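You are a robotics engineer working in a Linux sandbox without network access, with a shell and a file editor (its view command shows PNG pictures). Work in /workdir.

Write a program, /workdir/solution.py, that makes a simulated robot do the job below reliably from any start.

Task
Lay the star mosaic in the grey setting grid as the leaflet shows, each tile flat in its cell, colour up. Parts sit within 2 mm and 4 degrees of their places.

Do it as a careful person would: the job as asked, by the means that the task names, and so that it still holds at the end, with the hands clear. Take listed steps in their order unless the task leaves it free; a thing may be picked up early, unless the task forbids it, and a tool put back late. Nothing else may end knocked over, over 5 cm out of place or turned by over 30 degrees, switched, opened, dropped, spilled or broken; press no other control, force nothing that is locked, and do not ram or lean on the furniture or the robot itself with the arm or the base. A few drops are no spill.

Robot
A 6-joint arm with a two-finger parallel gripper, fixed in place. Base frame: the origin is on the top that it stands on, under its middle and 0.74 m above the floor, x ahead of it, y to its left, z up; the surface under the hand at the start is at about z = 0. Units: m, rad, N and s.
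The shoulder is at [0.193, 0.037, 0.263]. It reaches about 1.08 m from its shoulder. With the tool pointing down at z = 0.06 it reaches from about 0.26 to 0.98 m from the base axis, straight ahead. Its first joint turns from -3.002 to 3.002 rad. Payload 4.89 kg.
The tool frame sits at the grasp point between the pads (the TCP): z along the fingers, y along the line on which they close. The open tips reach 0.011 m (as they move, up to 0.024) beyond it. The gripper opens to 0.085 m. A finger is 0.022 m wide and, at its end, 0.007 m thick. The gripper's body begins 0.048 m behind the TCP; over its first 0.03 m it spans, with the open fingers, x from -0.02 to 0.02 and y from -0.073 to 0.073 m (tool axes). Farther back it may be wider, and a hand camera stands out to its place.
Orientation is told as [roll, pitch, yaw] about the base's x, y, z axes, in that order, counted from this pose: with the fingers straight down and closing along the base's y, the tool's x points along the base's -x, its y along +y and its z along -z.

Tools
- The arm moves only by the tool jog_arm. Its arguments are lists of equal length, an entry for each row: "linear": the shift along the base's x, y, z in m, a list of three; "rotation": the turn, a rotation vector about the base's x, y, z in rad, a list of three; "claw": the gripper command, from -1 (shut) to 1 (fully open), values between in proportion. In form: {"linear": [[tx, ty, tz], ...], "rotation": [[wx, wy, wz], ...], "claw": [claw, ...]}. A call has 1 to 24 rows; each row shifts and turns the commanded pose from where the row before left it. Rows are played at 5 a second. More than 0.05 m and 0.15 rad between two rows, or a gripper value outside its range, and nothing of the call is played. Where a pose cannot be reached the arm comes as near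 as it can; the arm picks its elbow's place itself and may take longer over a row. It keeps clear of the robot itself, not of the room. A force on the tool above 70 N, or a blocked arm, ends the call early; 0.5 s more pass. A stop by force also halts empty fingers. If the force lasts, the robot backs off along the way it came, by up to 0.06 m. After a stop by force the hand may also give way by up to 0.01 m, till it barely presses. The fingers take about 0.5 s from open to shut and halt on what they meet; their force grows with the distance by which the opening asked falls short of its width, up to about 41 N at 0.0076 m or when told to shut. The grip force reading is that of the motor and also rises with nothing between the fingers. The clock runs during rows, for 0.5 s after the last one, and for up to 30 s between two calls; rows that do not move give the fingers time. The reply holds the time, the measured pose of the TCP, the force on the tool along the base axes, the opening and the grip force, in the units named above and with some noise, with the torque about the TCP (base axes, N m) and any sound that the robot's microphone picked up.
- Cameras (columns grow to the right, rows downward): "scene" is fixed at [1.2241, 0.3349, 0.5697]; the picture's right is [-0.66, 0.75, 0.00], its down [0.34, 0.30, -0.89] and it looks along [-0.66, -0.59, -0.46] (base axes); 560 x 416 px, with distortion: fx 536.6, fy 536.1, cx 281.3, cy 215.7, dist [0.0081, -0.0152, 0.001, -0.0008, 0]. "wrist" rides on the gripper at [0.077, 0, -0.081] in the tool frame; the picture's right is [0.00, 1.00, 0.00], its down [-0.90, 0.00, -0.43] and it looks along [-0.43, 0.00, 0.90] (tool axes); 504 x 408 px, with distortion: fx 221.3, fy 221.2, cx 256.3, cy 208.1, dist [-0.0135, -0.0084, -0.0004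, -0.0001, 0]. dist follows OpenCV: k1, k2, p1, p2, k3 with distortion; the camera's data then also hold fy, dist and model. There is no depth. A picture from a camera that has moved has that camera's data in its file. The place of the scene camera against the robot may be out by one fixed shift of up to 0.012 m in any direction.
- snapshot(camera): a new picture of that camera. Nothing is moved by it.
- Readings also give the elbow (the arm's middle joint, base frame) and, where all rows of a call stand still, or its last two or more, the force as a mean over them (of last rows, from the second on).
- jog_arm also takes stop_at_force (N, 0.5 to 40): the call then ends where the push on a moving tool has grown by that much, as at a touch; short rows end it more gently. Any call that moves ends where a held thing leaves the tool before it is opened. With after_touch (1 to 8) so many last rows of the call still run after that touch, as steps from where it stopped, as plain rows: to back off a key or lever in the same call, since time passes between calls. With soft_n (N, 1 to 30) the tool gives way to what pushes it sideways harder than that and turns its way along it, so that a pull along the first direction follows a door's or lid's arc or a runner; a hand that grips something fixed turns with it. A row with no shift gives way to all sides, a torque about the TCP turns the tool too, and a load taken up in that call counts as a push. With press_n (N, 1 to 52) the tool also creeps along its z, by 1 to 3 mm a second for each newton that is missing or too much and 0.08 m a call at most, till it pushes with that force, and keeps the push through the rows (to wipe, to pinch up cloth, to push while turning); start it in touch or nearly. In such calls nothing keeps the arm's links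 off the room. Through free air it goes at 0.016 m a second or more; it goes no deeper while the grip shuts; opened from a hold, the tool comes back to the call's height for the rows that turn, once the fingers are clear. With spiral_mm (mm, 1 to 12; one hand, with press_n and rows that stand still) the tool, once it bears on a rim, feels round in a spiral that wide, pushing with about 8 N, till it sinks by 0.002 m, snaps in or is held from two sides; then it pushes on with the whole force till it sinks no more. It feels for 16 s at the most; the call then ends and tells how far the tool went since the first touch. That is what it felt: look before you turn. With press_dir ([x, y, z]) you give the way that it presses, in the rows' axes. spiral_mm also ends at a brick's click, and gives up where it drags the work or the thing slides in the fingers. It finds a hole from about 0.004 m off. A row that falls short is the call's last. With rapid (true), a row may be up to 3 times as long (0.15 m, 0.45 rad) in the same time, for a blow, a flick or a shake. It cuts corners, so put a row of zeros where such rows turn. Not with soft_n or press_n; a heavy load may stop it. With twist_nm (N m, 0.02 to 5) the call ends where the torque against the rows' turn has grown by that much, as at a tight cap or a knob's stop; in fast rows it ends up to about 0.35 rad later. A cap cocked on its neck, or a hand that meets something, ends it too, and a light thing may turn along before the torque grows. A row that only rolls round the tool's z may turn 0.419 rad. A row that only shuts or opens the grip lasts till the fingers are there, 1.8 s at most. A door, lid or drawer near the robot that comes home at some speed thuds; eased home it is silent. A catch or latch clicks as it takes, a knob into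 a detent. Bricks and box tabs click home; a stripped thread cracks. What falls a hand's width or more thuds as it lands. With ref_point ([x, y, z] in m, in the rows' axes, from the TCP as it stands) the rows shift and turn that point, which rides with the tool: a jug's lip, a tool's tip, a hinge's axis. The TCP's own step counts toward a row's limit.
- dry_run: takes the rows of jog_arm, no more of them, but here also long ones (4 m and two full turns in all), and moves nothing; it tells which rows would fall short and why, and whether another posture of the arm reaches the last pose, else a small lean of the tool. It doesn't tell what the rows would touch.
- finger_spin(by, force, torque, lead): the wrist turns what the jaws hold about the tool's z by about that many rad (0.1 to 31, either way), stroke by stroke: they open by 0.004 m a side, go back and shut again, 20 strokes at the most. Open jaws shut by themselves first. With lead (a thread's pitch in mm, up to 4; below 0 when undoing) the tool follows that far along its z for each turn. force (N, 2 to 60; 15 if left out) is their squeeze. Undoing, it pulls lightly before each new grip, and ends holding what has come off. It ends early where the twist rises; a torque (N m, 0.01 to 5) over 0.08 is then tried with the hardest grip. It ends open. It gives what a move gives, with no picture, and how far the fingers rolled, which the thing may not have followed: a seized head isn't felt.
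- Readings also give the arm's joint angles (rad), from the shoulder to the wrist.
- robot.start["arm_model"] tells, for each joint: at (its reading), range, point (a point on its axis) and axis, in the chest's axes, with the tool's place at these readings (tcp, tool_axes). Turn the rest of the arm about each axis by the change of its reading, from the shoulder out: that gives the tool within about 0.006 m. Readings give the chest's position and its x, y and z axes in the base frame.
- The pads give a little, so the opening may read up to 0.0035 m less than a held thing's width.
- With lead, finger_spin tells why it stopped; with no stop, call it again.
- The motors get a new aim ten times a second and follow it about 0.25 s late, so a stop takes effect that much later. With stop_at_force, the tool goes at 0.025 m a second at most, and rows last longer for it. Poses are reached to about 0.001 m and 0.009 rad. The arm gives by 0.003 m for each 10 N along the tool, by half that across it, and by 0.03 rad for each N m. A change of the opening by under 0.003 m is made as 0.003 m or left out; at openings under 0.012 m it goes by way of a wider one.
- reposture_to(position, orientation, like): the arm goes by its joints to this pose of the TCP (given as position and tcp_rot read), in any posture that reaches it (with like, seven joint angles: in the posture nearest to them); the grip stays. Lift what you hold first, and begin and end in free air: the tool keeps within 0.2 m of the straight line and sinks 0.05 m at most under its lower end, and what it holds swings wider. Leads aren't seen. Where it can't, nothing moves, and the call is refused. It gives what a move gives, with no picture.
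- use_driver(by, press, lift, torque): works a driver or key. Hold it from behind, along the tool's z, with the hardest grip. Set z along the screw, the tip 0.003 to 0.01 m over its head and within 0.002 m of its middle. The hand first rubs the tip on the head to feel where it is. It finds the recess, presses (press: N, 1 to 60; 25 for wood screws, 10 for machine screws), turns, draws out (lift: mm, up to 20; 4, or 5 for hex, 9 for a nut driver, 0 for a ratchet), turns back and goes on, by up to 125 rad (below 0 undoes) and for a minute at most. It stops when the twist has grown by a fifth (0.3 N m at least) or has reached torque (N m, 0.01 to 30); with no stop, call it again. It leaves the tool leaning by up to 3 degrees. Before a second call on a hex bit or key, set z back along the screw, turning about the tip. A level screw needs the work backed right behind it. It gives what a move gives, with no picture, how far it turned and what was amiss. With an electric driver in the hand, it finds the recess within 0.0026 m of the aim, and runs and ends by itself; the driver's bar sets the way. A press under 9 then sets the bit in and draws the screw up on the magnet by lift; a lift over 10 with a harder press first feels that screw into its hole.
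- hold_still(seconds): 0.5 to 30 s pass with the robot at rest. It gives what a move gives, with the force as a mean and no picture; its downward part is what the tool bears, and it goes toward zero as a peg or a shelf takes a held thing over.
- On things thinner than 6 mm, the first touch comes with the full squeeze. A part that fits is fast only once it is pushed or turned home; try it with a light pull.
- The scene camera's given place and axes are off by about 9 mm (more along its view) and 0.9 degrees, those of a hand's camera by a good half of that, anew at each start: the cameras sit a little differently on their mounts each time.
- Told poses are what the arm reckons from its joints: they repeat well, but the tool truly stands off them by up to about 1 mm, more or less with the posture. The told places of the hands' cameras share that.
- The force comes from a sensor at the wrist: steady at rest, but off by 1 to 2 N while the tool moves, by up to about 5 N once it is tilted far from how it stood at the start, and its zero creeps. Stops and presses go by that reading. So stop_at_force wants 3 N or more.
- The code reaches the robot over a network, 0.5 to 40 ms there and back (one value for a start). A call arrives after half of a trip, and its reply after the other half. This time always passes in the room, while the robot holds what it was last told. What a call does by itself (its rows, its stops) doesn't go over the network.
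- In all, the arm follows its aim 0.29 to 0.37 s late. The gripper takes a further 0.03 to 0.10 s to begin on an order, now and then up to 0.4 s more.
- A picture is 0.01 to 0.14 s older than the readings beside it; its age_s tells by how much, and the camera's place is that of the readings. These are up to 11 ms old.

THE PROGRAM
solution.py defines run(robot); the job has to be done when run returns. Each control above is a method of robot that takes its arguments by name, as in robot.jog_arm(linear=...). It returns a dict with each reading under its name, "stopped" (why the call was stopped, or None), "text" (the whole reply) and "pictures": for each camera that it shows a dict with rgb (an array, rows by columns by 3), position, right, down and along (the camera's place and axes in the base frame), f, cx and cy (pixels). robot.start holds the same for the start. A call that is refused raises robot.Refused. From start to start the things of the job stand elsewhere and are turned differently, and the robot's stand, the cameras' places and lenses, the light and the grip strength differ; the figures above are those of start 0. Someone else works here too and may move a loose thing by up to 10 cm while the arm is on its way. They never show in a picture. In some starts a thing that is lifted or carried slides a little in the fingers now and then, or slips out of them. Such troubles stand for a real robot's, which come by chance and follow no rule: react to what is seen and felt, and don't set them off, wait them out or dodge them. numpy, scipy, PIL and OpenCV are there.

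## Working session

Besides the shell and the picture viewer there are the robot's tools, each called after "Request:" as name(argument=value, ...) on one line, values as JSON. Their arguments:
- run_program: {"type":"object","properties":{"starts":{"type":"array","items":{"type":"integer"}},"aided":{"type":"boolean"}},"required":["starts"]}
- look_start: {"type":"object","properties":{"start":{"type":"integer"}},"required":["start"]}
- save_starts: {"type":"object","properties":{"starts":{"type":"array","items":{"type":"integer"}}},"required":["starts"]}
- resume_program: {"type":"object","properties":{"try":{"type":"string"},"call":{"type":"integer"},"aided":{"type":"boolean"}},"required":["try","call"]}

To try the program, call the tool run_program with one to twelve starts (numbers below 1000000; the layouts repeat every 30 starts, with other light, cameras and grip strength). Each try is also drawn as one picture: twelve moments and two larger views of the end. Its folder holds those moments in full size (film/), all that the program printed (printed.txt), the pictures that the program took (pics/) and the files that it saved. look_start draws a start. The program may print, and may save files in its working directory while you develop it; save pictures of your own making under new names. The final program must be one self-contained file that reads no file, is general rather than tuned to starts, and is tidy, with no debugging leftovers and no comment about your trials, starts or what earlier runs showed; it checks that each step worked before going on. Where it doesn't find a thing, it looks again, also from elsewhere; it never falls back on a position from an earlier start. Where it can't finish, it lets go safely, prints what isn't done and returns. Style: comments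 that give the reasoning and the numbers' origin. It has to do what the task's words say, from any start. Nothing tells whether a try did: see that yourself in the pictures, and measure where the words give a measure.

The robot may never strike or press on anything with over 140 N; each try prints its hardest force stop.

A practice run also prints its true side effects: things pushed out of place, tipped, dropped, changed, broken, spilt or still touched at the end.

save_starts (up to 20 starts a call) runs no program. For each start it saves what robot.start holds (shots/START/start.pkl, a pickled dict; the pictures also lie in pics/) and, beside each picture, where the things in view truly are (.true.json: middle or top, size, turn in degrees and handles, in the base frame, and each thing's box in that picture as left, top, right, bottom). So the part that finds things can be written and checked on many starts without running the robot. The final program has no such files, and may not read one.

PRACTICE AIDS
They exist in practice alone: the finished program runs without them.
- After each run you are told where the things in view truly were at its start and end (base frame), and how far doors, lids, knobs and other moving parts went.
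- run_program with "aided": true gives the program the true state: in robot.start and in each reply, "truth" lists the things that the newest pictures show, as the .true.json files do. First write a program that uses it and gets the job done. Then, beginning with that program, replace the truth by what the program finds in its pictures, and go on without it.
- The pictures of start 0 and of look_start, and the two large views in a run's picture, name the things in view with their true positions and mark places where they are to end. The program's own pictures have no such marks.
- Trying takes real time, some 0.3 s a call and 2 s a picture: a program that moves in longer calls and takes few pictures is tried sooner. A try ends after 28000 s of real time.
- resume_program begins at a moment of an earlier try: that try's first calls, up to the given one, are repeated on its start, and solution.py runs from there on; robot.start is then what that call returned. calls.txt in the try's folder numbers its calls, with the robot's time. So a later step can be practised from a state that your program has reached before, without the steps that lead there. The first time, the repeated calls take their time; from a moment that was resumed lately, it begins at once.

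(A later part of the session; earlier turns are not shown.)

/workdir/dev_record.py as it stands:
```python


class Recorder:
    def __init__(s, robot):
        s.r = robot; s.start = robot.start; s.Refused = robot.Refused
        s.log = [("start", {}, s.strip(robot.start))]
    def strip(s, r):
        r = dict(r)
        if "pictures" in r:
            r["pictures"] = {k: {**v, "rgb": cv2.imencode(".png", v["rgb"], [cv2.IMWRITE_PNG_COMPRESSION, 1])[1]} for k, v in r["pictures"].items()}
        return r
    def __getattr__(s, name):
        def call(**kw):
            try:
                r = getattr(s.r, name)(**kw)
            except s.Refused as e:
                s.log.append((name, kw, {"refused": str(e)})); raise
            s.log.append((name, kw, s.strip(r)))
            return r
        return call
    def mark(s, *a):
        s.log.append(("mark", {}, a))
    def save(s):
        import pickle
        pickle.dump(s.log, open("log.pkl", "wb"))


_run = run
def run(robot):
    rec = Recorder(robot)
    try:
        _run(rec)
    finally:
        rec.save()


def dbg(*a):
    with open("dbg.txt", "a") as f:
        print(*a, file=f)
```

Request:
run_program(starts=[47,51,56,52])

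```text
start 47: the program ran to its end; ended at 1049 s after 585 calls; force stops 0; side effects: none; picture: runs/017_start47/film.png
truly, at the start (base frame, m): mosaic setting grid middle [0.352, 0.051, 0.014], turned -135.0 degrees; diamond tile middle [0.269, 0.261, 0.017], turned -43.0 degrees; diamond tile middle [0.298, 0.38, 0.017], turned -48.0 degrees; diamond tile middle [0.179, 0.351, 0.017], turned -44.0 degrees; diamond tile middle [0.208, 0.471, 0.017], turned -46.0 degrees; diamond tile middle [0.344, 0.335, 0.017], turned -43.0 degrees; diamond tile middle [0.224, 0.306, 0.017], turned -48.0 degrees; diamond tile middle [0.073, 0.284, 0.017], turned 79.0 degrees; diamond tile middle [0.102, 0.447, 0.014], turned -110.0 degrees; triangle tile middle [0.107, 0.196, 0.008], turned -135.0 degrees; triangle tile middle [0.15, 0.238, 0.017], turned -48.0 degrees; triangle tile middle [0.158, 0.134, 0.014], turned -115.0 degrees; triangle tile middle [0.052, 0.391, 0.012], turned -146.0 degrees; square tile middle [0.458, -0.172, 0.008], turned -142.0 degrees; square tile middle [0.564, -0.176, 0.017], turned -48.0 degrees; square tile middle [0.517, -0.128, 0.017], turned -44.0 degrees
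truly, at the end (base frame, m): mosaic setting grid middle [0.352, 0.051, 0.014], turned -135.0 degrees; diamond tile middle [0.337, 0.012, 0.032], turned -22.0 degrees; diamond tile middle [0.313, 0.068, 0.032], turned -112.0 degrees; diamond tile middle [0.368, 0.091, 0.032], turned -22.0 degrees; diamond tile middle [0.392, 0.035, 0.032], turned -112.0 degrees; diamond tile middle [0.391, 0.068, 0.032], turned -67.0 degrees; diamond tile middle [0.313, 0.035, 0.032], turned -67.0 degrees; diamond tile middle [0.336, 0.091, 0.032], turned 22.0 degrees; diamond tile middle [0.369, 0.012, 0.032], turned -157.0 degrees; triangle tile middle [0.107, 0.196, 0.008], turned -135.0 degrees; triangle tile middle [0.307, 0.007, 0.032], turned -135.0 degrees; triangle tile middle [0.158, 0.134, 0.014], turned -115.0 degrees; triangle tile middle [0.397, 0.096, 0.032], turned 45.0 degrees; square tile middle [0.458, -0.172, 0.008], turned -142.0 degrees; square tile middle [0.564, -0.176, 0.017], turned -48.0 degrees; square tile middle [0.517, -0.128, 0.017], turned -44.0 degrees
Stopped, as trying again does not help. Not laid: 2 x white triangle, 4 x red square, 4 x green bar

start 51: the program ran to its end; ended at 717 s after 441 calls; force stops 0; side effects: none; picture: runs/017_start51/film.png
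truly, at the start (base frame, m): mosaic setting grid middle [0.506, -0.377, 0.014], turned 176.0 degrees; diamond tile middle [0.712, -0.373, 0.017], turned -179.0 degrees; diamond tile middle [0.716, -0.492, 0.017], turned -121.0 degrees; diamond tile middle [0.916, -0.29, 0.017], turned 116.0 degrees; diamond tile middle [0.886, -0.48, 0.017], turned 179.0 degrees; diamond tile middle [0.763, -0.257, 0.017], turned -172.0 degrees; diamond tile middle [0.758, -0.375, 0.017], turned 177.0 degrees; diamond tile middle [0.822, -0.298, 0.017], turned 170.0 degrees; diamond tile middle [0.685, -0.234, 0.017], turned 164.0 degrees; triangle tile middle [0.931, -0.537, 0.012], turned -172.0 degrees; triangle tile middle [0.937, -0.213, 0.008], turned -42.0 degrees; triangle tile middle [0.945, -0.427, 0.008], turned 174.0 degrees; triangle tile middle [0.857, -0.2, 0.008], turned -4.0 degrees; square tile middle [0.088, -0.284, 0.017], turned 102.0 degrees; square tile middle [0.17, -0.297, 0.017], turned 93.0 degrees; square tile middle [0.278, -0.195, 0.008], turned -60.0 degrees
truly, at the end (base frame, m): mosaic setting grid middle [0.506, -0.377, 0.014], turned 176.0 degrees; diamond tile middle [0.493, -0.337, 0.032], turned -162.0 degrees; diamond tile middle [0.519, -0.418, 0.032], turned -162.0 degrees; diamond tile middle [0.546, -0.364, 0.032], turned 108.0 degrees; diamond tile middle [0.466, -0.39, 0.032], turned 108.0 degrees; diamond tile middle [0.487, -0.414, 0.032], turned 153.0 degrees; diamond tile middle [0.544, -0.397, 0.032], turned -117.0 degrees; diamond tile middle [0.467, -0.358, 0.032], turned 63.0 degrees; diamond tile middle [0.525, -0.339, 0.032], turned 153.0 degrees; triangle tile middle [0.927, -0.542, 0.012], turned 173.0 degrees;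 triangle tile middle [0.5, -0.44, 0.032], turned -94.0 degrees; triangle tile middle [0.945, -0.427, 0.008], turned 174.0 degrees; triangle tile middle [0.569, -0.381, 0.032], turned -5.0 degrees; square tile middle [0.088, -0.284, 0.017], turned 102.0 degrees; square tile middle [0.17, -0.297, 0.017], turned 93.0 degrees; square tile middle [0.278, -0.195, 0.008], turned -60.0 degrees
Stopped, as trying again does not help. Not laid: 2 x white triangle, 4 x red square, 4 x green bar

start 56: the program ran to its end; ended at 1108 s after 632 calls; force stops 0; side effects: none; picture: runs/017_start56/film.png
truly, at the start (base frame, m): mosaic setting grid middle [0.328, -0.102, 0.014], turned -83.0 degrees; diamond tile middle [0.375, 0.094, 0.017], turned -88.0 degrees; diamond tile middle [0.451, 0.344, 0.008], turned -95.0 degrees; diamond tile middle [0.375, 0.222, 0.017], turned -89.0 degrees; diamond tile middle [0.48, 0.286, 0.017], turned -91.0 degrees; diamond tile middle [0.492, 0.16, 0.017], turned 102.0 degrees; diamond tile middle [0.375, 0.158, 0.017], turned -93.0 degrees; diamond tile middle [0.215, 0.212, 0.014], turned -64.0 degrees; diamond tile middle [0.368, 0.312, 0.017], turned -160.0 degrees; triangle tile middle [0.197, 0.126, 0.008], turned 37.0 degrees; triangle tile middle [0.29, 0.088, 0.017], turned 133.0 degrees; triangle tile middle [0.286, 0.219, 0.017], turned 5.0 degrees; triangle tile middle [0.219, 0.317, 0.015], turned 111.0 degrees; square tile middle [0.274, -0.5, 0.017], turned -88.0 degrees; square tile middle [0.274, -0.433, 0.017], turned -93.0 degrees; square tile middle [0.381, -0.497, 0.017], turned -30.0 degrees
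truly, at the end (base frame, m): mosaic setting grid middle [0.328, -0.102, 0.014], turned -83.0 degrees; diamond tile middle [0.348, -0.138, 0.032], turned -151.0 degrees; diamond tile middle [0.306, -0.065, 0.032], turned -151.0 degrees; diamond tile middle [0.291, -0.123, 0.032], turned 119.0 degrees; diamond tile middle [0.365, -0.081, 0.032], turned -61.0 degrees; diamond tile middle [0.316, -0.143, 0.032], turned -15.0 degrees; diamond tile middle [0.369, -0.114, 0.032], turned -105.0 degrees; diamond tile middle [0.287, -0.091, 0.032], turned 74.0 degrees; diamond tile middle [0.339, -0.061, 0.032], turned 164.0 degrees; triangle tile middle [0.335, -0.165, 0.032], turned -83.0 degrees; triangle tile middle [0.319, -0.04, 0.032], turned 97.0 degrees; triangle tile middle [0.39, -0.094, 0.032], turned 7.0 degrees; triangle tile middle [0.266, -0.11, 0.032], turned -172.0 degrees; square tile middle [0.279, -0.165, 0.032], turned -83.0 degrees; square tile middle [0.266, -0.055, 0.032], turned -83.0 degrees; square tile middle [0.376, -0.041, 0.032], turned 7.0 degrees
The mosaic is laid.

start 52: the program ran to its end; ended at 2017 s after 1179 calls; force stops 0; side effects: none; picture: runs/017_start52/film.png
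truly, at the start (base frame, m): mosaic setting grid middle [0.499, 0.062, 0.014], turned 139.0 degrees; diamond tile middle [0.34, 0.19, 0.017], turned -43.0 degrees; diamond tile middle [0.369, 0.31, 0.017], turned -48.0 degrees; diamond tile middle [0.194, 0.262, 0.017], turned -140.0 degrees; diamond tile middle [0.301, 0.421, 0.017], turned 152.0 degrees; diamond tile middle [0.414, 0.264, 0.017], turned -43.0 degrees; diamond tile middle [0.183, 0.169, 0.017], turned -54.0 degrees; diamond tile middle [0.324, 0.355, 0.017], turned -44.0 degrees; diamond tile middle [0.194, 0.398, 0.014], turned 14.0 degrees; triangle tile middle [0.136, 0.221, 0.017], turned -125.0 degrees; triangle tile middle [0.051, 0.243, 0.008], turned 30.0 degrees; triangle tile middle [0.209, 0.078, 0.008], turned 70.0 degrees; triangle tile middle [0.141, 0.332, 0.015], turned 80.0 degrees; square tile middle [0.71, -0.239, 0.017], turned -66.0 degrees; square tile middle [0.64, -0.26, 0.017], turned -50.0 degrees; square tile middle [0.578, -0.169, 0.017], turned 29.0 degrees
truly, at the end (base frame, m): mosaic setting grid middle [0.499, 0.062, 0.014], turned 139.0 degrees; diamond tile middle [0.513, 0.103, 0.032], turned -19.0 degrees; diamond tile middle [0.458, 0.076, 0.032], turned 71.0 degrees; diamond tile middle [0.486, 0.023, 0.032], turned 162.0 degrees; diamond tile middle [0.54, 0.049, 0.032], turned 72.0 degrees; diamond tile middle [0.518, 0.024, 0.032], turned -153.0 degrees; diamond tile middle [0.48, 0.1, 0.032], turned -153.0 degrees; diamond tile middle [0.537, 0.081, 0.032], turned -64.0 degrees; diamond tile middle [0.462, 0.044, 0.032], turned -63.0 degrees; triangle tile middle [0.458, 0.015, 0.032], turned -131.0 degrees; triangle tile middle [0.452, 0.103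, 0.032], turned 139.0 degrees; triangle tile middle [0.541, 0.109, 0.032], turned 49.0 degrees; triangle tile middle [0.547, 0.021, 0.032], turned -41.0 degrees; square tile middle [0.578, 0.068, 0.032], turned -41.0 degrees; square tile middle [0.505, -0.016, 0.032], turned -41.0 degrees; square tile middle [0.421, 0.057, 0.032], turned 49.0 degrees
Stopped, as trying again does not help. Not laid: 3 x yellow diamond
```

```bash
cd /workdir; cat > sm.py <<'E'
"""sm.py tag [from_t [to_t]]: one line per round; -v keeps all"""
import sys,glob,re
a=[x for x in sys.argv[1:] if x!='-v']; V='-v' in sys.argv
for f in sorted(glob.glob('/workdir/runs/%s*/dbg.txt'%a[0])):
    print('==',f.split('/')[-2]); lo=float(a[1]) if len(a)>1 else -1; hi=float(a[2]) if len(a)>2 else 1e9
    rounds=[[]]
    for l in open(f):
        if re.match(r'\w+ \w+ at \[',l): rounds.append([])
        rounds[-1].append(re.sub(r'\s+',' ',l).strip().replace('[ ','[').replace(' ]',']'))
    for r in rounds:
        m=re.search(r't=(\d+)',r[0]) if r else None; t=float(m[1]) if m else 0
        if not lo<=t<=hi: continue
        odd=[l for l in r if re.search('TROUBLE|GONE|RAISED|LOST|push|SLID|drag|NOTE',l)]
        if V: print('; '.join(r)[:1500])
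        elif odd or not m: print(r[0][:70],'|','; '.join(l[:110] for l in (odd if m else r[1:])))
E
python sm.py 017
```

```text
== 017_start47
calibrated 7 0.95 | gauge 0.80 level 24.3; mount [0.0011 -0.001 -0.0048 0.0049 -0.0001 0.0017] [0.3529 0.0513 0.0245] [-0.002 0.0014 0.7879]; [[0.84, 0.83, 0.81, 0.72], [0.75, 0.61, 0.7, 0.54], [0.8, 0.78, 0.78, 0.26], [0.86, 0.82, 0.79, 0.8], [0.85, 0
blue diamond at [0.297 0.382 0.026] t=118 f0 0.81 | TROUBLE nothing is to be felt where a face should be
white triangle at [0.106 0.198 0.018] t=493 f0 0.78 | TROUBLE a finger met something beside the white triangle
white triangle at [0.106 0.197 0.018] t=521 f1 1.00 | TROUBLE a finger met something beside the white triangle
white triangle at [0.107 0.196 0.016] t=602 f2 1.00 | TROUBLE a finger met something beside the white triangle
white triangle at [0.107 0.196 0.016] t=622 f3 1.00 | TROUBLE a finger met something beside the white triangle
white triangle at [0.107 0.196 0.016] t=640 f4 1.00 | TROUBLE a finger met something beside the white triangle
white triangle at [0.545 -0.047 0.017] t=661 f0 0.26 | GONE
white triangle at [0.107 0.196 0.017] t=685 f5 1.00 | TROUBLE a finger met something beside the white triangle
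white triangle at [0.107 0.196 0.016] t=714 f6 1.00 | TROUBLE a finger met something beside the white triangle
white triangle at [0.107 0.196 0.016] t=738 f7 1.00 | TROUBLE a finger met something beside the white triangle
white triangle at [0.158 0.127 0.015] t=760 f0 0.27 | GONE
white triangle at [0.107 0.196 0.016] t=780 f8 1.00 | TROUBLE a finger met something beside the white triangle
white triangle at [0.107 0.196 0.016] t=800 f9 1.00 | TROUBLE a finger met something beside the white triangle
white triangle at [0.165 0.127 0.016] t=820 f0 0.25 | GONE
white triangle at [0.107 0.196 0.015] t=840 f10 1.00 | TROUBLE a finger met something beside the white triangle
white triangle at [0.164 0.128 0.015] t=858 f0 0.25 | GONE
white triangle at [0.107 0.196 0.016] t=879 f11 1.00 | TROUBLE a finger met something beside the white triangle
white triangle at [0.158 0.127 0.015] t=899 f0 0.27 | GONE
white triangle at [0.107 0.196 0.016] t=918 f12 1.00 | TROUBLE a finger met something beside the white triangle
white triangle at [0.163 0.128 0.016] t=941 f0 0.26 | TROUBLE a white triangle cannot be reached
white triangle at [0.257 0.051 0.024] t=990 f1 1.00 | GONE
white triangle at [0.107 0.196 0.015] t=998 f13 1.00 | TROUBLE a finger met something beside the white triangle
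white triangle at [0.107 0.196 0.016] t=1022 f14 1.00 | TROUBLE a finger met something beside the white triangle
== 017_start51
calibrated 7 0.99 | gauge -0.32 level 23.7; mount [-0.0021 -0.0003 -0.009 0.0016 -0.0007 -0.0037] [0.5052 -0.3773 0.0235] [3.1000e-03 -1.4000e-03 1.4919e+; [[0.83, 0.79, 0.85, 0.78], [0.67, 0.7, 0.72, 0.81], [0.69, 0.75, 0.8, 0.4], [0.86, 0.84, 0.85, 0.78], [0.83, 0
white triangle at [0.938 -0.427 0.026] t=392 f0 0.69 | TROUBLE a finger met something beside the white triangle
white triangle at [0.945 -0.428 0.017] t=412 f1 1.00 | TROUBLE a finger met something beside the white triangle
white triangle at [0.945 -0.428 0.015] t=429 f2 1.00 | TROUBLE a finger met something beside the white triangle
white triangle at [0.945 -0.428 0.015] t=447 f3 1.00 | TROUBLE a finger met something beside the white triangle
white triangle at [0.927 -0.535 0.022] t=465 f0 0.44 | GONE
white triangle at [0.945 -0.428 0.016] t=472 f4 1.00 | TROUBLE a finger met something beside the white triangle
white triangle at [0.924 -0.535 0.024] t=496 f0 0.31 | TROUBLE a white triangle cannot be reached
white triangle at [0.932 -0.544 0.018] t=504 f1 1.00 | GONE
white triangle at [0.945 -0.428 0.015] t=507 f5 1.00 | TROUBLE a finger met something beside the white triangle
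white triangle at [0.929 -0.54 0.016] t=527 f0 0.42 | GONE
white triangle at [0.945 -0.428 0.015] t=532 f6 1.00 | TROUBLE a finger met something beside the white triangle
white triangle at [0.924 -0.535 0.025] t=558 f0 0.40 | TROUBLE a white triangle cannot be reached
white triangle at [0.931 -0.545 0.017] t=566 f1 1.00 | GONE
white triangle at [0.945 -0.428 0.015] t=569 f7 1.00 | TROUBLE a finger met something beside the white triangle
white triangle at [0.923 -0.535 0.023] t=592 f0 0.37 | TROUBLE a white triangle cannot be reached
white triangle at [0.93 -0.545 0.018] t=600 f1 1.00 | GONE
white triangle at [0.945 -0.428 0.015] t=602 f8 1.00 | TROUBLE a finger met something beside the white triangle
white triangle at [0.923 -0.536 0.026] t=624 f0 0.38 | GONE
white triangle at [0.945 -0.428 0.015] t=643 f9 1.00 | TROUBLE a finger met something beside the white triangle
white triangle at [0.922 -0.537 0.025] t=671 f0 0.31 | GONE
white triangle at [0.945 -0.428 0.015] t=684 f10 1.00 | TROUBLE a finger met something beside the white triangle
== 017_start52
calibrated 7 0.91 | gauge 0.73 level 23.8; mount [0.0037 -0.0057 -0.0052 0.0021 0.0031 0.0045] [0.4988 0.0622 0.0243] [-0.0055 0.0033 0.8553]; [[0.8, 0.64, 0.62, 0.66], [0.48, 0.61, 0.44, 0.35], [0.41, 0.86, 0.08], [0.78, 0.78, 0.66, 0.71], [0.73, 0.76,
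white triangle at [0.208 0.078 0.017] t=397 f0 0.86 | TROUBLE the fingers did not close on the sides of the white triangle
white triangle at [0.331 -0.127 0.024] t=534 f0 0.08 | GONE
white triangle at [0.504 -0.072 0.038] t=560 f0 0.24 | GONE
white triangle at [0.497 -0.016 0.014] t=588 f0 0.16 | GONE
white triangle at [0.675 -0.16 0.017] t=616 f0 0.33 | GONE
white triangle at [0.726 -0.175 0.025] t=636 f0 0.30 | GONE
white triangle at [0.613 -0.128 0.014] t=662 f0 0.29 | GONE
white triangle at [0.557 -0.256 0.021] t=693 f0 0.28 | GONE
white triangle at [0.426 0.001 0.057] t=712 f0 0.09 | GONE
white triangle at [0.642 -0.091 0.017] t=729 f0 0.25 | GONE
white triangle at [0.801 -0.252 0.023] t=744 f0 0.15 | GONE
white triangle at [0.509 -0.081 0.019] t=814 f0 0.19 | GONE
white triangle at [0.493 -0.006 0.045] t=848 f0 0.14 | GONE
white triangle at [0.721 -0.177 0.022] t=862 f0 0.31 | GONE
white triangle at [0.611 -0.126 0.014] t=900 f0 0.31 | GONE
white triangle at [0.66 -0.162 0.025] t=929 f0 0.30 | GONE
white triangle at [0.64 -0.092 0.015] t=950 f0 0.25 | GONE
white triangle at [0.784 -0.269 0.024] t=965 f0 0.23 | GONE
white triangle at [0.5 0.001 0.055] t=986 f0 0.11 | GONE
white triangle at [0.728 -0.093 0.017] t=1005 f0 0.31 | GONE
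white triangle at [0.767 -0.14 0.018] t=1022 f0 0.30 | GONE
white triangle at [0.628 -0.113 0.02] t=1049 f0 0.29 | GONE
white triangle at [0.556 -0.247 0.026] t=1070 f0 0.29 | GONE
white triangle at [0.695 -0.047 0.026] t=1088 f0 0.29 | GONE
white triangle at [0.644 -0.262 0.02] t=1107 f0 0.21 | GONE
white triangle at [0.508 -0.081 0.016] t=1141 f0 0.19 | GONE
white triangle at [0.502 -0.011 0.057] t=1160 f0 0.12 | GONE
white triangle at [0.723 -0.178 0.02] t=1183 f0 0.31 | GONE
white triangle at [0.662 -0.162 0.025] t=1203 f0 0.29 | GONE
white triangle at [0.468 0.167 0.041] t=1233 f0 0.25 | GONE
white triangle at [0.359 0.051 0.035] t=1253 f0 0.21 | GONE
white triangle at [0.492 0.176 0.055] t=1280 f0 0.20 | GONE
white triangle at [0.419 0.136 0.053] t=1297 f0 0.13 | GONE
white triangle at [0.504 -0.081 0.019] t=1320 f0 0.17 | GONE
white triangle at [0.583 -0.627 0.027] t=1349 f0 0.24 | GONE
white triangle at [0.544 -0.631 0.023] t=1363 f0 0.11 | GONE
white triangle at [0.646 -0.083 0.017] t=1396 f0 0.31 | GONE
white triangle at [0.611 -0.121 0.018] t=1410 f0 0.29 | GONE
white triangle at [0.653 -0.167 0.018] t=1432 f0 0.23 | GONE
yellow diamond at [0.461 0.044 0.041] t=1856 f0 1.00 | TROUBLE a finger met something beside the yellow diamond
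yellow diamond at [0.461 0.044 0.041] t=1977 f0 1.00 | TROUBLE nothing is to be felt where a face should be
yellow diamond at [0.48 0.101 0.04] t=1990 f0 1.00 | TROUBLE a finger met something beside the yellow diamond
yellow diamond at [0.518 0.025 0.041] t=2005 f0 1.00 | TROUBLE nothing is to be felt where a face should be
== 017_start56
calibrated 7 0.98 | gauge 0.67 level 24.2; mount [0.0011 -0.0087 0.0157 0.0033 0.0055 -0.0135] [0.328 -0.1022 0.0242] [-0.0006 -0.0007 0.1186]; [[0.75, 0.76, 0.75, 0.56, 0.15], [0.68, 0.51, 0.64, 0.65], [0.74, 0.85, 0.77, 0.82], [0.74, 0.76, 0.78, 0.66],
blue diamond at [0.481 0.285 0.026] t=85 f0 0.75 | TROUBLE nothing is to be felt where a face should be
```

```bash
cd /workdir && for d in runs/016* runs/017*; do echo $d $(stat -c '%y' $d/solution.py | cut -c12-19) $(ls -lt --time-style=full-iso $d/pics | sed -n '2p;$p' | awk '{print substr($7,1,8)}') $(stat -c '%y' $d/dbg.txt | cut -c12-19) $(ls $d/pics/*.png | wc -l); done; head -3 runs/017_start56/calls.txt | cut -c1-200; nproc; python sm.py 017_start47 490 540 -v; python sm.py 017_start51 390 470 -v; python sm.py 017_start52 1800 1990 -v | cut -c1-1400
```

```text
runs/016_start30 19:41:10 00:00:00 00:00:00 20:35:13 100
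runs/017_start47 20:40:35 00:00:00 00:00:00 21:19:02 93
runs/017_start51 20:40:35 00:00:00 00:00:00 21:08:43 73
runs/017_start52 20:40:33 00:00:00 00:00:00 21:55:19 230
runs/017_start56 20:40:35 00:00:00 00:00:00 21:23:28 68
1 1.4 s jog_arm
2 1.5 s dry_run
3 3.5 s jog_arm
2
== 017_start47
white triangle at [0.106 0.198 0.018] t=493 f0 0.78; try 0.0 1.00 0.99 1 tilt 0 low 2.3; TROUBLE a finger met something beside the white triangle
white triangle at [0.106 0.197 0.018] t=521 f1 1.00; try 0.0 0.95 0.99 1 tilt 0 low -2.7; follow 0.96 2 tilt 0; TROUBLE a finger met something beside the white triangle
== 017_start51
white triangle at [0.938 -0.427 0.026] t=392 f0 0.69; try 0.0 1.00 0.97 1 tilt 0 low 1.1; TROUBLE a finger met something beside the white triangle
white triangle at [0.945 -0.428 0.017] t=412 f1 1.00; try 0.0 1.00 0.98 1 tilt 0 low 1.4; follow 0.96 2 tilt 0; TROUBLE a finger met something beside the white triangle
white triangle at [0.945 -0.428 0.015] t=429 f2 1.00; try 0.0 1.00 0.97 1 tilt 0 low 0.9; follow 0.95 2 tilt 0; TROUBLE a finger met something beside the white triangle
white triangle at [0.945 -0.428 0.015] t=447 f3 1.00; try 0.0 1.00 0.99 1 tilt 0 low 1.6; follow 0.96 2 tilt 0; TROUBLE a finger met something beside the white triangle
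white triangle at [0.927 -0.535 0.022] t=465 f0 0.44; score 0.68; try 0.25 0.79 0.50 1 tilt 28 low -3.1; try 1.2 0.81 0.73 1 tilt 67 low -1.2; GONE
== 017_start52
green bar at [0.815 -0.224 0.022] t=1800 f0 0.64; try 0.0 1.00 0.79 1 tilt 6 low 6.6; try 0.25 1.00 0.80 1 tilt 7 low 2.9; score 0.62; follow 0.79 2 tilt 0; try 0.0 1.00 0.80 2 tilt 0 low 9.1; try 0.25 1.00 0.80 2 tilt 0 low 8.8; try 1.2 0.83 0.34 2 tilt 63 low -3.4; felt -0.3 top 24.7 fit 0.82; grip up 1 cost 0.00 0.0179 22.0 [-0.3 -0.1 -0.6] tilt 0; held 0.54 [-0.12 0.06 0.02] -7.3 loose 0.58 [0.2 0. -0.2] [1.1 0.5 -0.]; cell 2 [-0.31 -0.75 -1.5]; stop True [-0.19 0.26 4.45] 2.0; SEAT -0.1; inspect b 2 0.78 0.8 -0.6; inspect b 3 0.80 0.4 -0.2; inspect b 0 0.68 1.2 -1.0; inspect b 1 0.50 0.7 -0.2; inspect y 3 0.64 1.1 -1.1; inspect y 1 0.50 1.2 -0.1; inspect y 2 0.61 2.3 1.1; inspect y 0 0.49 2.0 0.1; inspect w 0 0.94 1.2 0.1; inspect w 3 0.99 0.4 -0.3; inspect w 2 0.96 0.6 0.1; inspect w 1 0.79 0.8 -0.3; inspect r 1 0.58 0.6 -0.5; inspect r 2 0.77 0.7 0.1; inspect r 0 0.44 0.6 0.0; inspect r 3 0.70 1.0 -0.2; inspect g 3 0.71 0.1 -0.2; inspect g 1 0.61 0.7 0.1; inspect g 0 0.80 0.4 -0.4; inspect g 2 0.74 0.6 0.3
yellow diamond at [0.518 0.025 0.041] t=1839 f0 1.00; follow 0.84 1 tilt 0; SEAT 0.1; inspect b 2 0.93 0.8 -0.2; inspect b 3 0.73 1.8 -0.4; inspect b 0 0.51 1.5 -1.4; inspect b 1 0.70 0.9 -0.0; inspect y 3 0.56 1.2 -1.2; inspect y 1 0.61 2.0 1.2; inspect y 0 0.50 2.1 1.4; inspect w 0 0.93 0.9 0.3; inspect w 3 0.98 0.4 -0.4; inspect w 2 0.99 0.5 0.0; inspect w 1 0.89 0.9 -0.1; inspect r 1 0.64 0.7 -0.7; inspect r 2 0.78 0.2 0.0; inspect r 0 0.62 0.6 -0.3; inspect r 3 0.61 0.8 -0.1; inspect g 3 0.73 1.0 -0.0; inspect g 1 0.72 0.6 0.1; inspect g 0 0.74 0.7 -0.2; inspect g 2 0.74 0.7 0.5; inspect y 2 0.49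 1.1 -0.0
yellow diamond at [0.461 0.044 0.041] t=1856 f0 1.00; follow 0.97 1 tilt 0; felt -15.7 top 39.8 fit 0.60; TROUBLE a finger met something beside the yellow diamond
yellow diamond at [0.48 0.101 0.04] t=1872 f0 1.00; follow 0.87 1 tilt 8; follow 0.50 2 tilt 14; try 0.0 1.00 0.46 2 tilt 0 low 39.1; try 0.25 1.00 0.51 2 tilt 15 low 29.7; try 1.2 1.00 0.49 2 tilt 19 low 26.9; follow 0.60 3 tilt 11; try 0.0 1.00 0.58 3 tilt 0 low 26.6; try 0.25 1.00 0.55 3 tilt 0 low 26.4; try 1.2 0.97 0.65 1 tilt 77 low 20.1; follow 0.43 3 tilt 63; try 0.0 0.99 0.67 3 tilt 0 low 26.6; try 0.25 1.00 0.70 3 tilt 0 low 26.5; try 1.2 1.00 0.72 3 tilt 5 low 23.1; SEAT 0.3
yellow diamond at [0.464 0.044 0.04] t=1902 f1 1.00; follow 0.92 1 tilt 0; follow 0.80 2 tilt 16; SEAT 0.0; inspect b 2 0.75 1.3 0.9; inspect b 3 0.60 2.0 -1.5; inspect b 0 0.66 1.5 0.8; inspect b 1 0.87 0.6 0.2; inspect y 3 0.70 1.4 0.5; inspect w 0 0.95 0.6 0.2; inspect w 3 0.92 0.4 -0.5; inspect w 2 0.98 0.6 0.1; inspect w 1 0.97 0.5 0.2; inspect r 1 0.80 0.3 -0.3; inspect r 2 0.63 0.2 -0.1; inspect r 0 0.68 0.2 0.3; inspect r 3 0.54 0.3 0.2; inspect g 3 0.81 1.2 -0.2; inspect g 1 0.80 0.6 -0.1; inspect g 0 0.84 0.3 -0.3; inspect g 2 0.66 0.7 0.3; inspect y 2 0.52 1.2 -0.6; inspect y 0 0.75 2.6 1.2; inspect y 1 0.65 1.1 -0.5
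yellow diamond at [0.48 0.101 0.04] t=1930 f0 1.00; follow 0.87 1 tilt 8; follow 0.57 2 tilt 19; try 0.0 1.00 0.59 2 tilt 0 low 25.4; try 0.25 1.00 0.58 2 tilt 0 low 32.2; try 1.2 0.98 0.42 2 tilt 48 low 42.2; follow 0.47 3 tilt 8; try 0.0 1.00 0.62 3 tilt 0 low 26.8; try 0.25 1.00 0.60 3 tilt 0 low 26.9; try 1.2 0.99 0.49 2 tilt 55 low 10.7; SEAT 0.0; inspect b 2 0.92 0.8 -0.1; inspect b 3 0.73 2.0 -0.3; inspect b 0 0.49 1.3 -1.1; inspect b 1 0.65 1.0 0.6; inspect y 3 0.58 1.3 -1.3; inspect w 0 0.92 0.9 0.3; inspect w 3 0.98 0.3 -0.5; inspect w 2 0.97 0.6 0.1; inspect w 1 0.94 0.7 -0.0; inspect r 1 0.62 0.4 -0.8; inspect r 2 0.79 0.3 -0.1; inspect r 0 0.55 0.7 0.2; inspect r 3 0.59 0.9 -0.2; inspect g 3 0.70 0.4 -0.1; inspect g 1 0.80 0.9 -0.0; inspect g 0 0.79 0.8 -0.2; inspect g 2 0.74 0.6 0.4; inspect y 2 0.52 2.3 1.5; inspect y 1 0.53 1.6 0.8; inspect y 0 0.50 1.8 0.3
yellow diamond at [0.518 0.024 0.041] t=1962 f0 1.00; follow 0.86 1 tilt 0; SEAT 0.0; inspect b 2 0.94 0.8 -0.0; inspect b 3 0.66 2.0 -0.1; inspect b 0 0.48 1.9 -0.0; inspect b 1 0.66 0.9 0.6; inspect y 3 0.62 1.4 -1.4; inspect w 0 0.93 0.8 0.3; inspect w 3 0.98 0.3 -0.5; inspect w 2 0.98 0.5 0.1; inspect w 1 0.88 0.7 -0.1; inspect r 1 0.66 0.8 -0.4; inspect r 2 0.79 0.4 -0.2; inspect r 0 0.59 0.5 -0.2; inspect r 3 0.55 1.0 0.1; inspect g 3 0.67 0.6 -0.0; inspect g 1 0.80 0.9 -0.2; inspect g 0 0.77 0.8 -0.3; inspect g 2 0.75 0.7 0.6; inspect y 1 0.61 2.1 1.4; inspect y 0 0.57 2.0 1.3; inspect y 2 0.58 2.1 1.6
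yellow diamond at [0.461 0.044 0.041] t=1977 f0 1.00; follow 0.95 1 tilt 0; TROUBLE nothing is to be felt where a face should be
yellow diamond at [0.48 0.101 0.04] t=1990 f0 1.00; follow 0.84 1 tilt 0; felt -15.5 top 39.8 fit 0.54; TROUBLE a finger met something beside the yellow diamond
```

```bash
cd /workdir; ls; wc -l parts/*.py; cat build.sh; nproc; free -g
```

```text
build.sh
dev_record.py
ed.py
exp1.py
exp2.py
exp3.py
exp4.py
exp5.py
explore_lib.py
gfit.py
gfit2.py
gfit3.py
hook.py
k.py
lib.py
mont.py
parts
pics
replay.py
runs
shots
sm.py
solution.py
start0
t_dry.py
t_edge.py
t_fit.py
t_land.py
t_land2.py
t_leaf.py
t_rep.py
t_survey.py
t_tile.py
t_x.py
t_zoom.py
truth.py
v
  222 parts/10_geometry.py
   77 parts/20_kinematics.py
  128 parts/30_view.py
  176 parts/40_grid.py
  210 parts/45_tiles.py
  213 parts/50_arm.py
  103 parts/60_grasps.py
  265 parts/70_scene.py
  465 parts/80_job.py
 1859 total
# build.sh [experiment file]: lib.py = the parts; solution.py = parts + experiment + recorder
cd /workdir; cat parts/[0-9]*.py > lib.py
cat lib.py $1 dev_record.py > solution.py
2
               total        used        free      shared  buff/cache   available
Mem:               3           0           3           0           0           3
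Swap:              0           0           0
```

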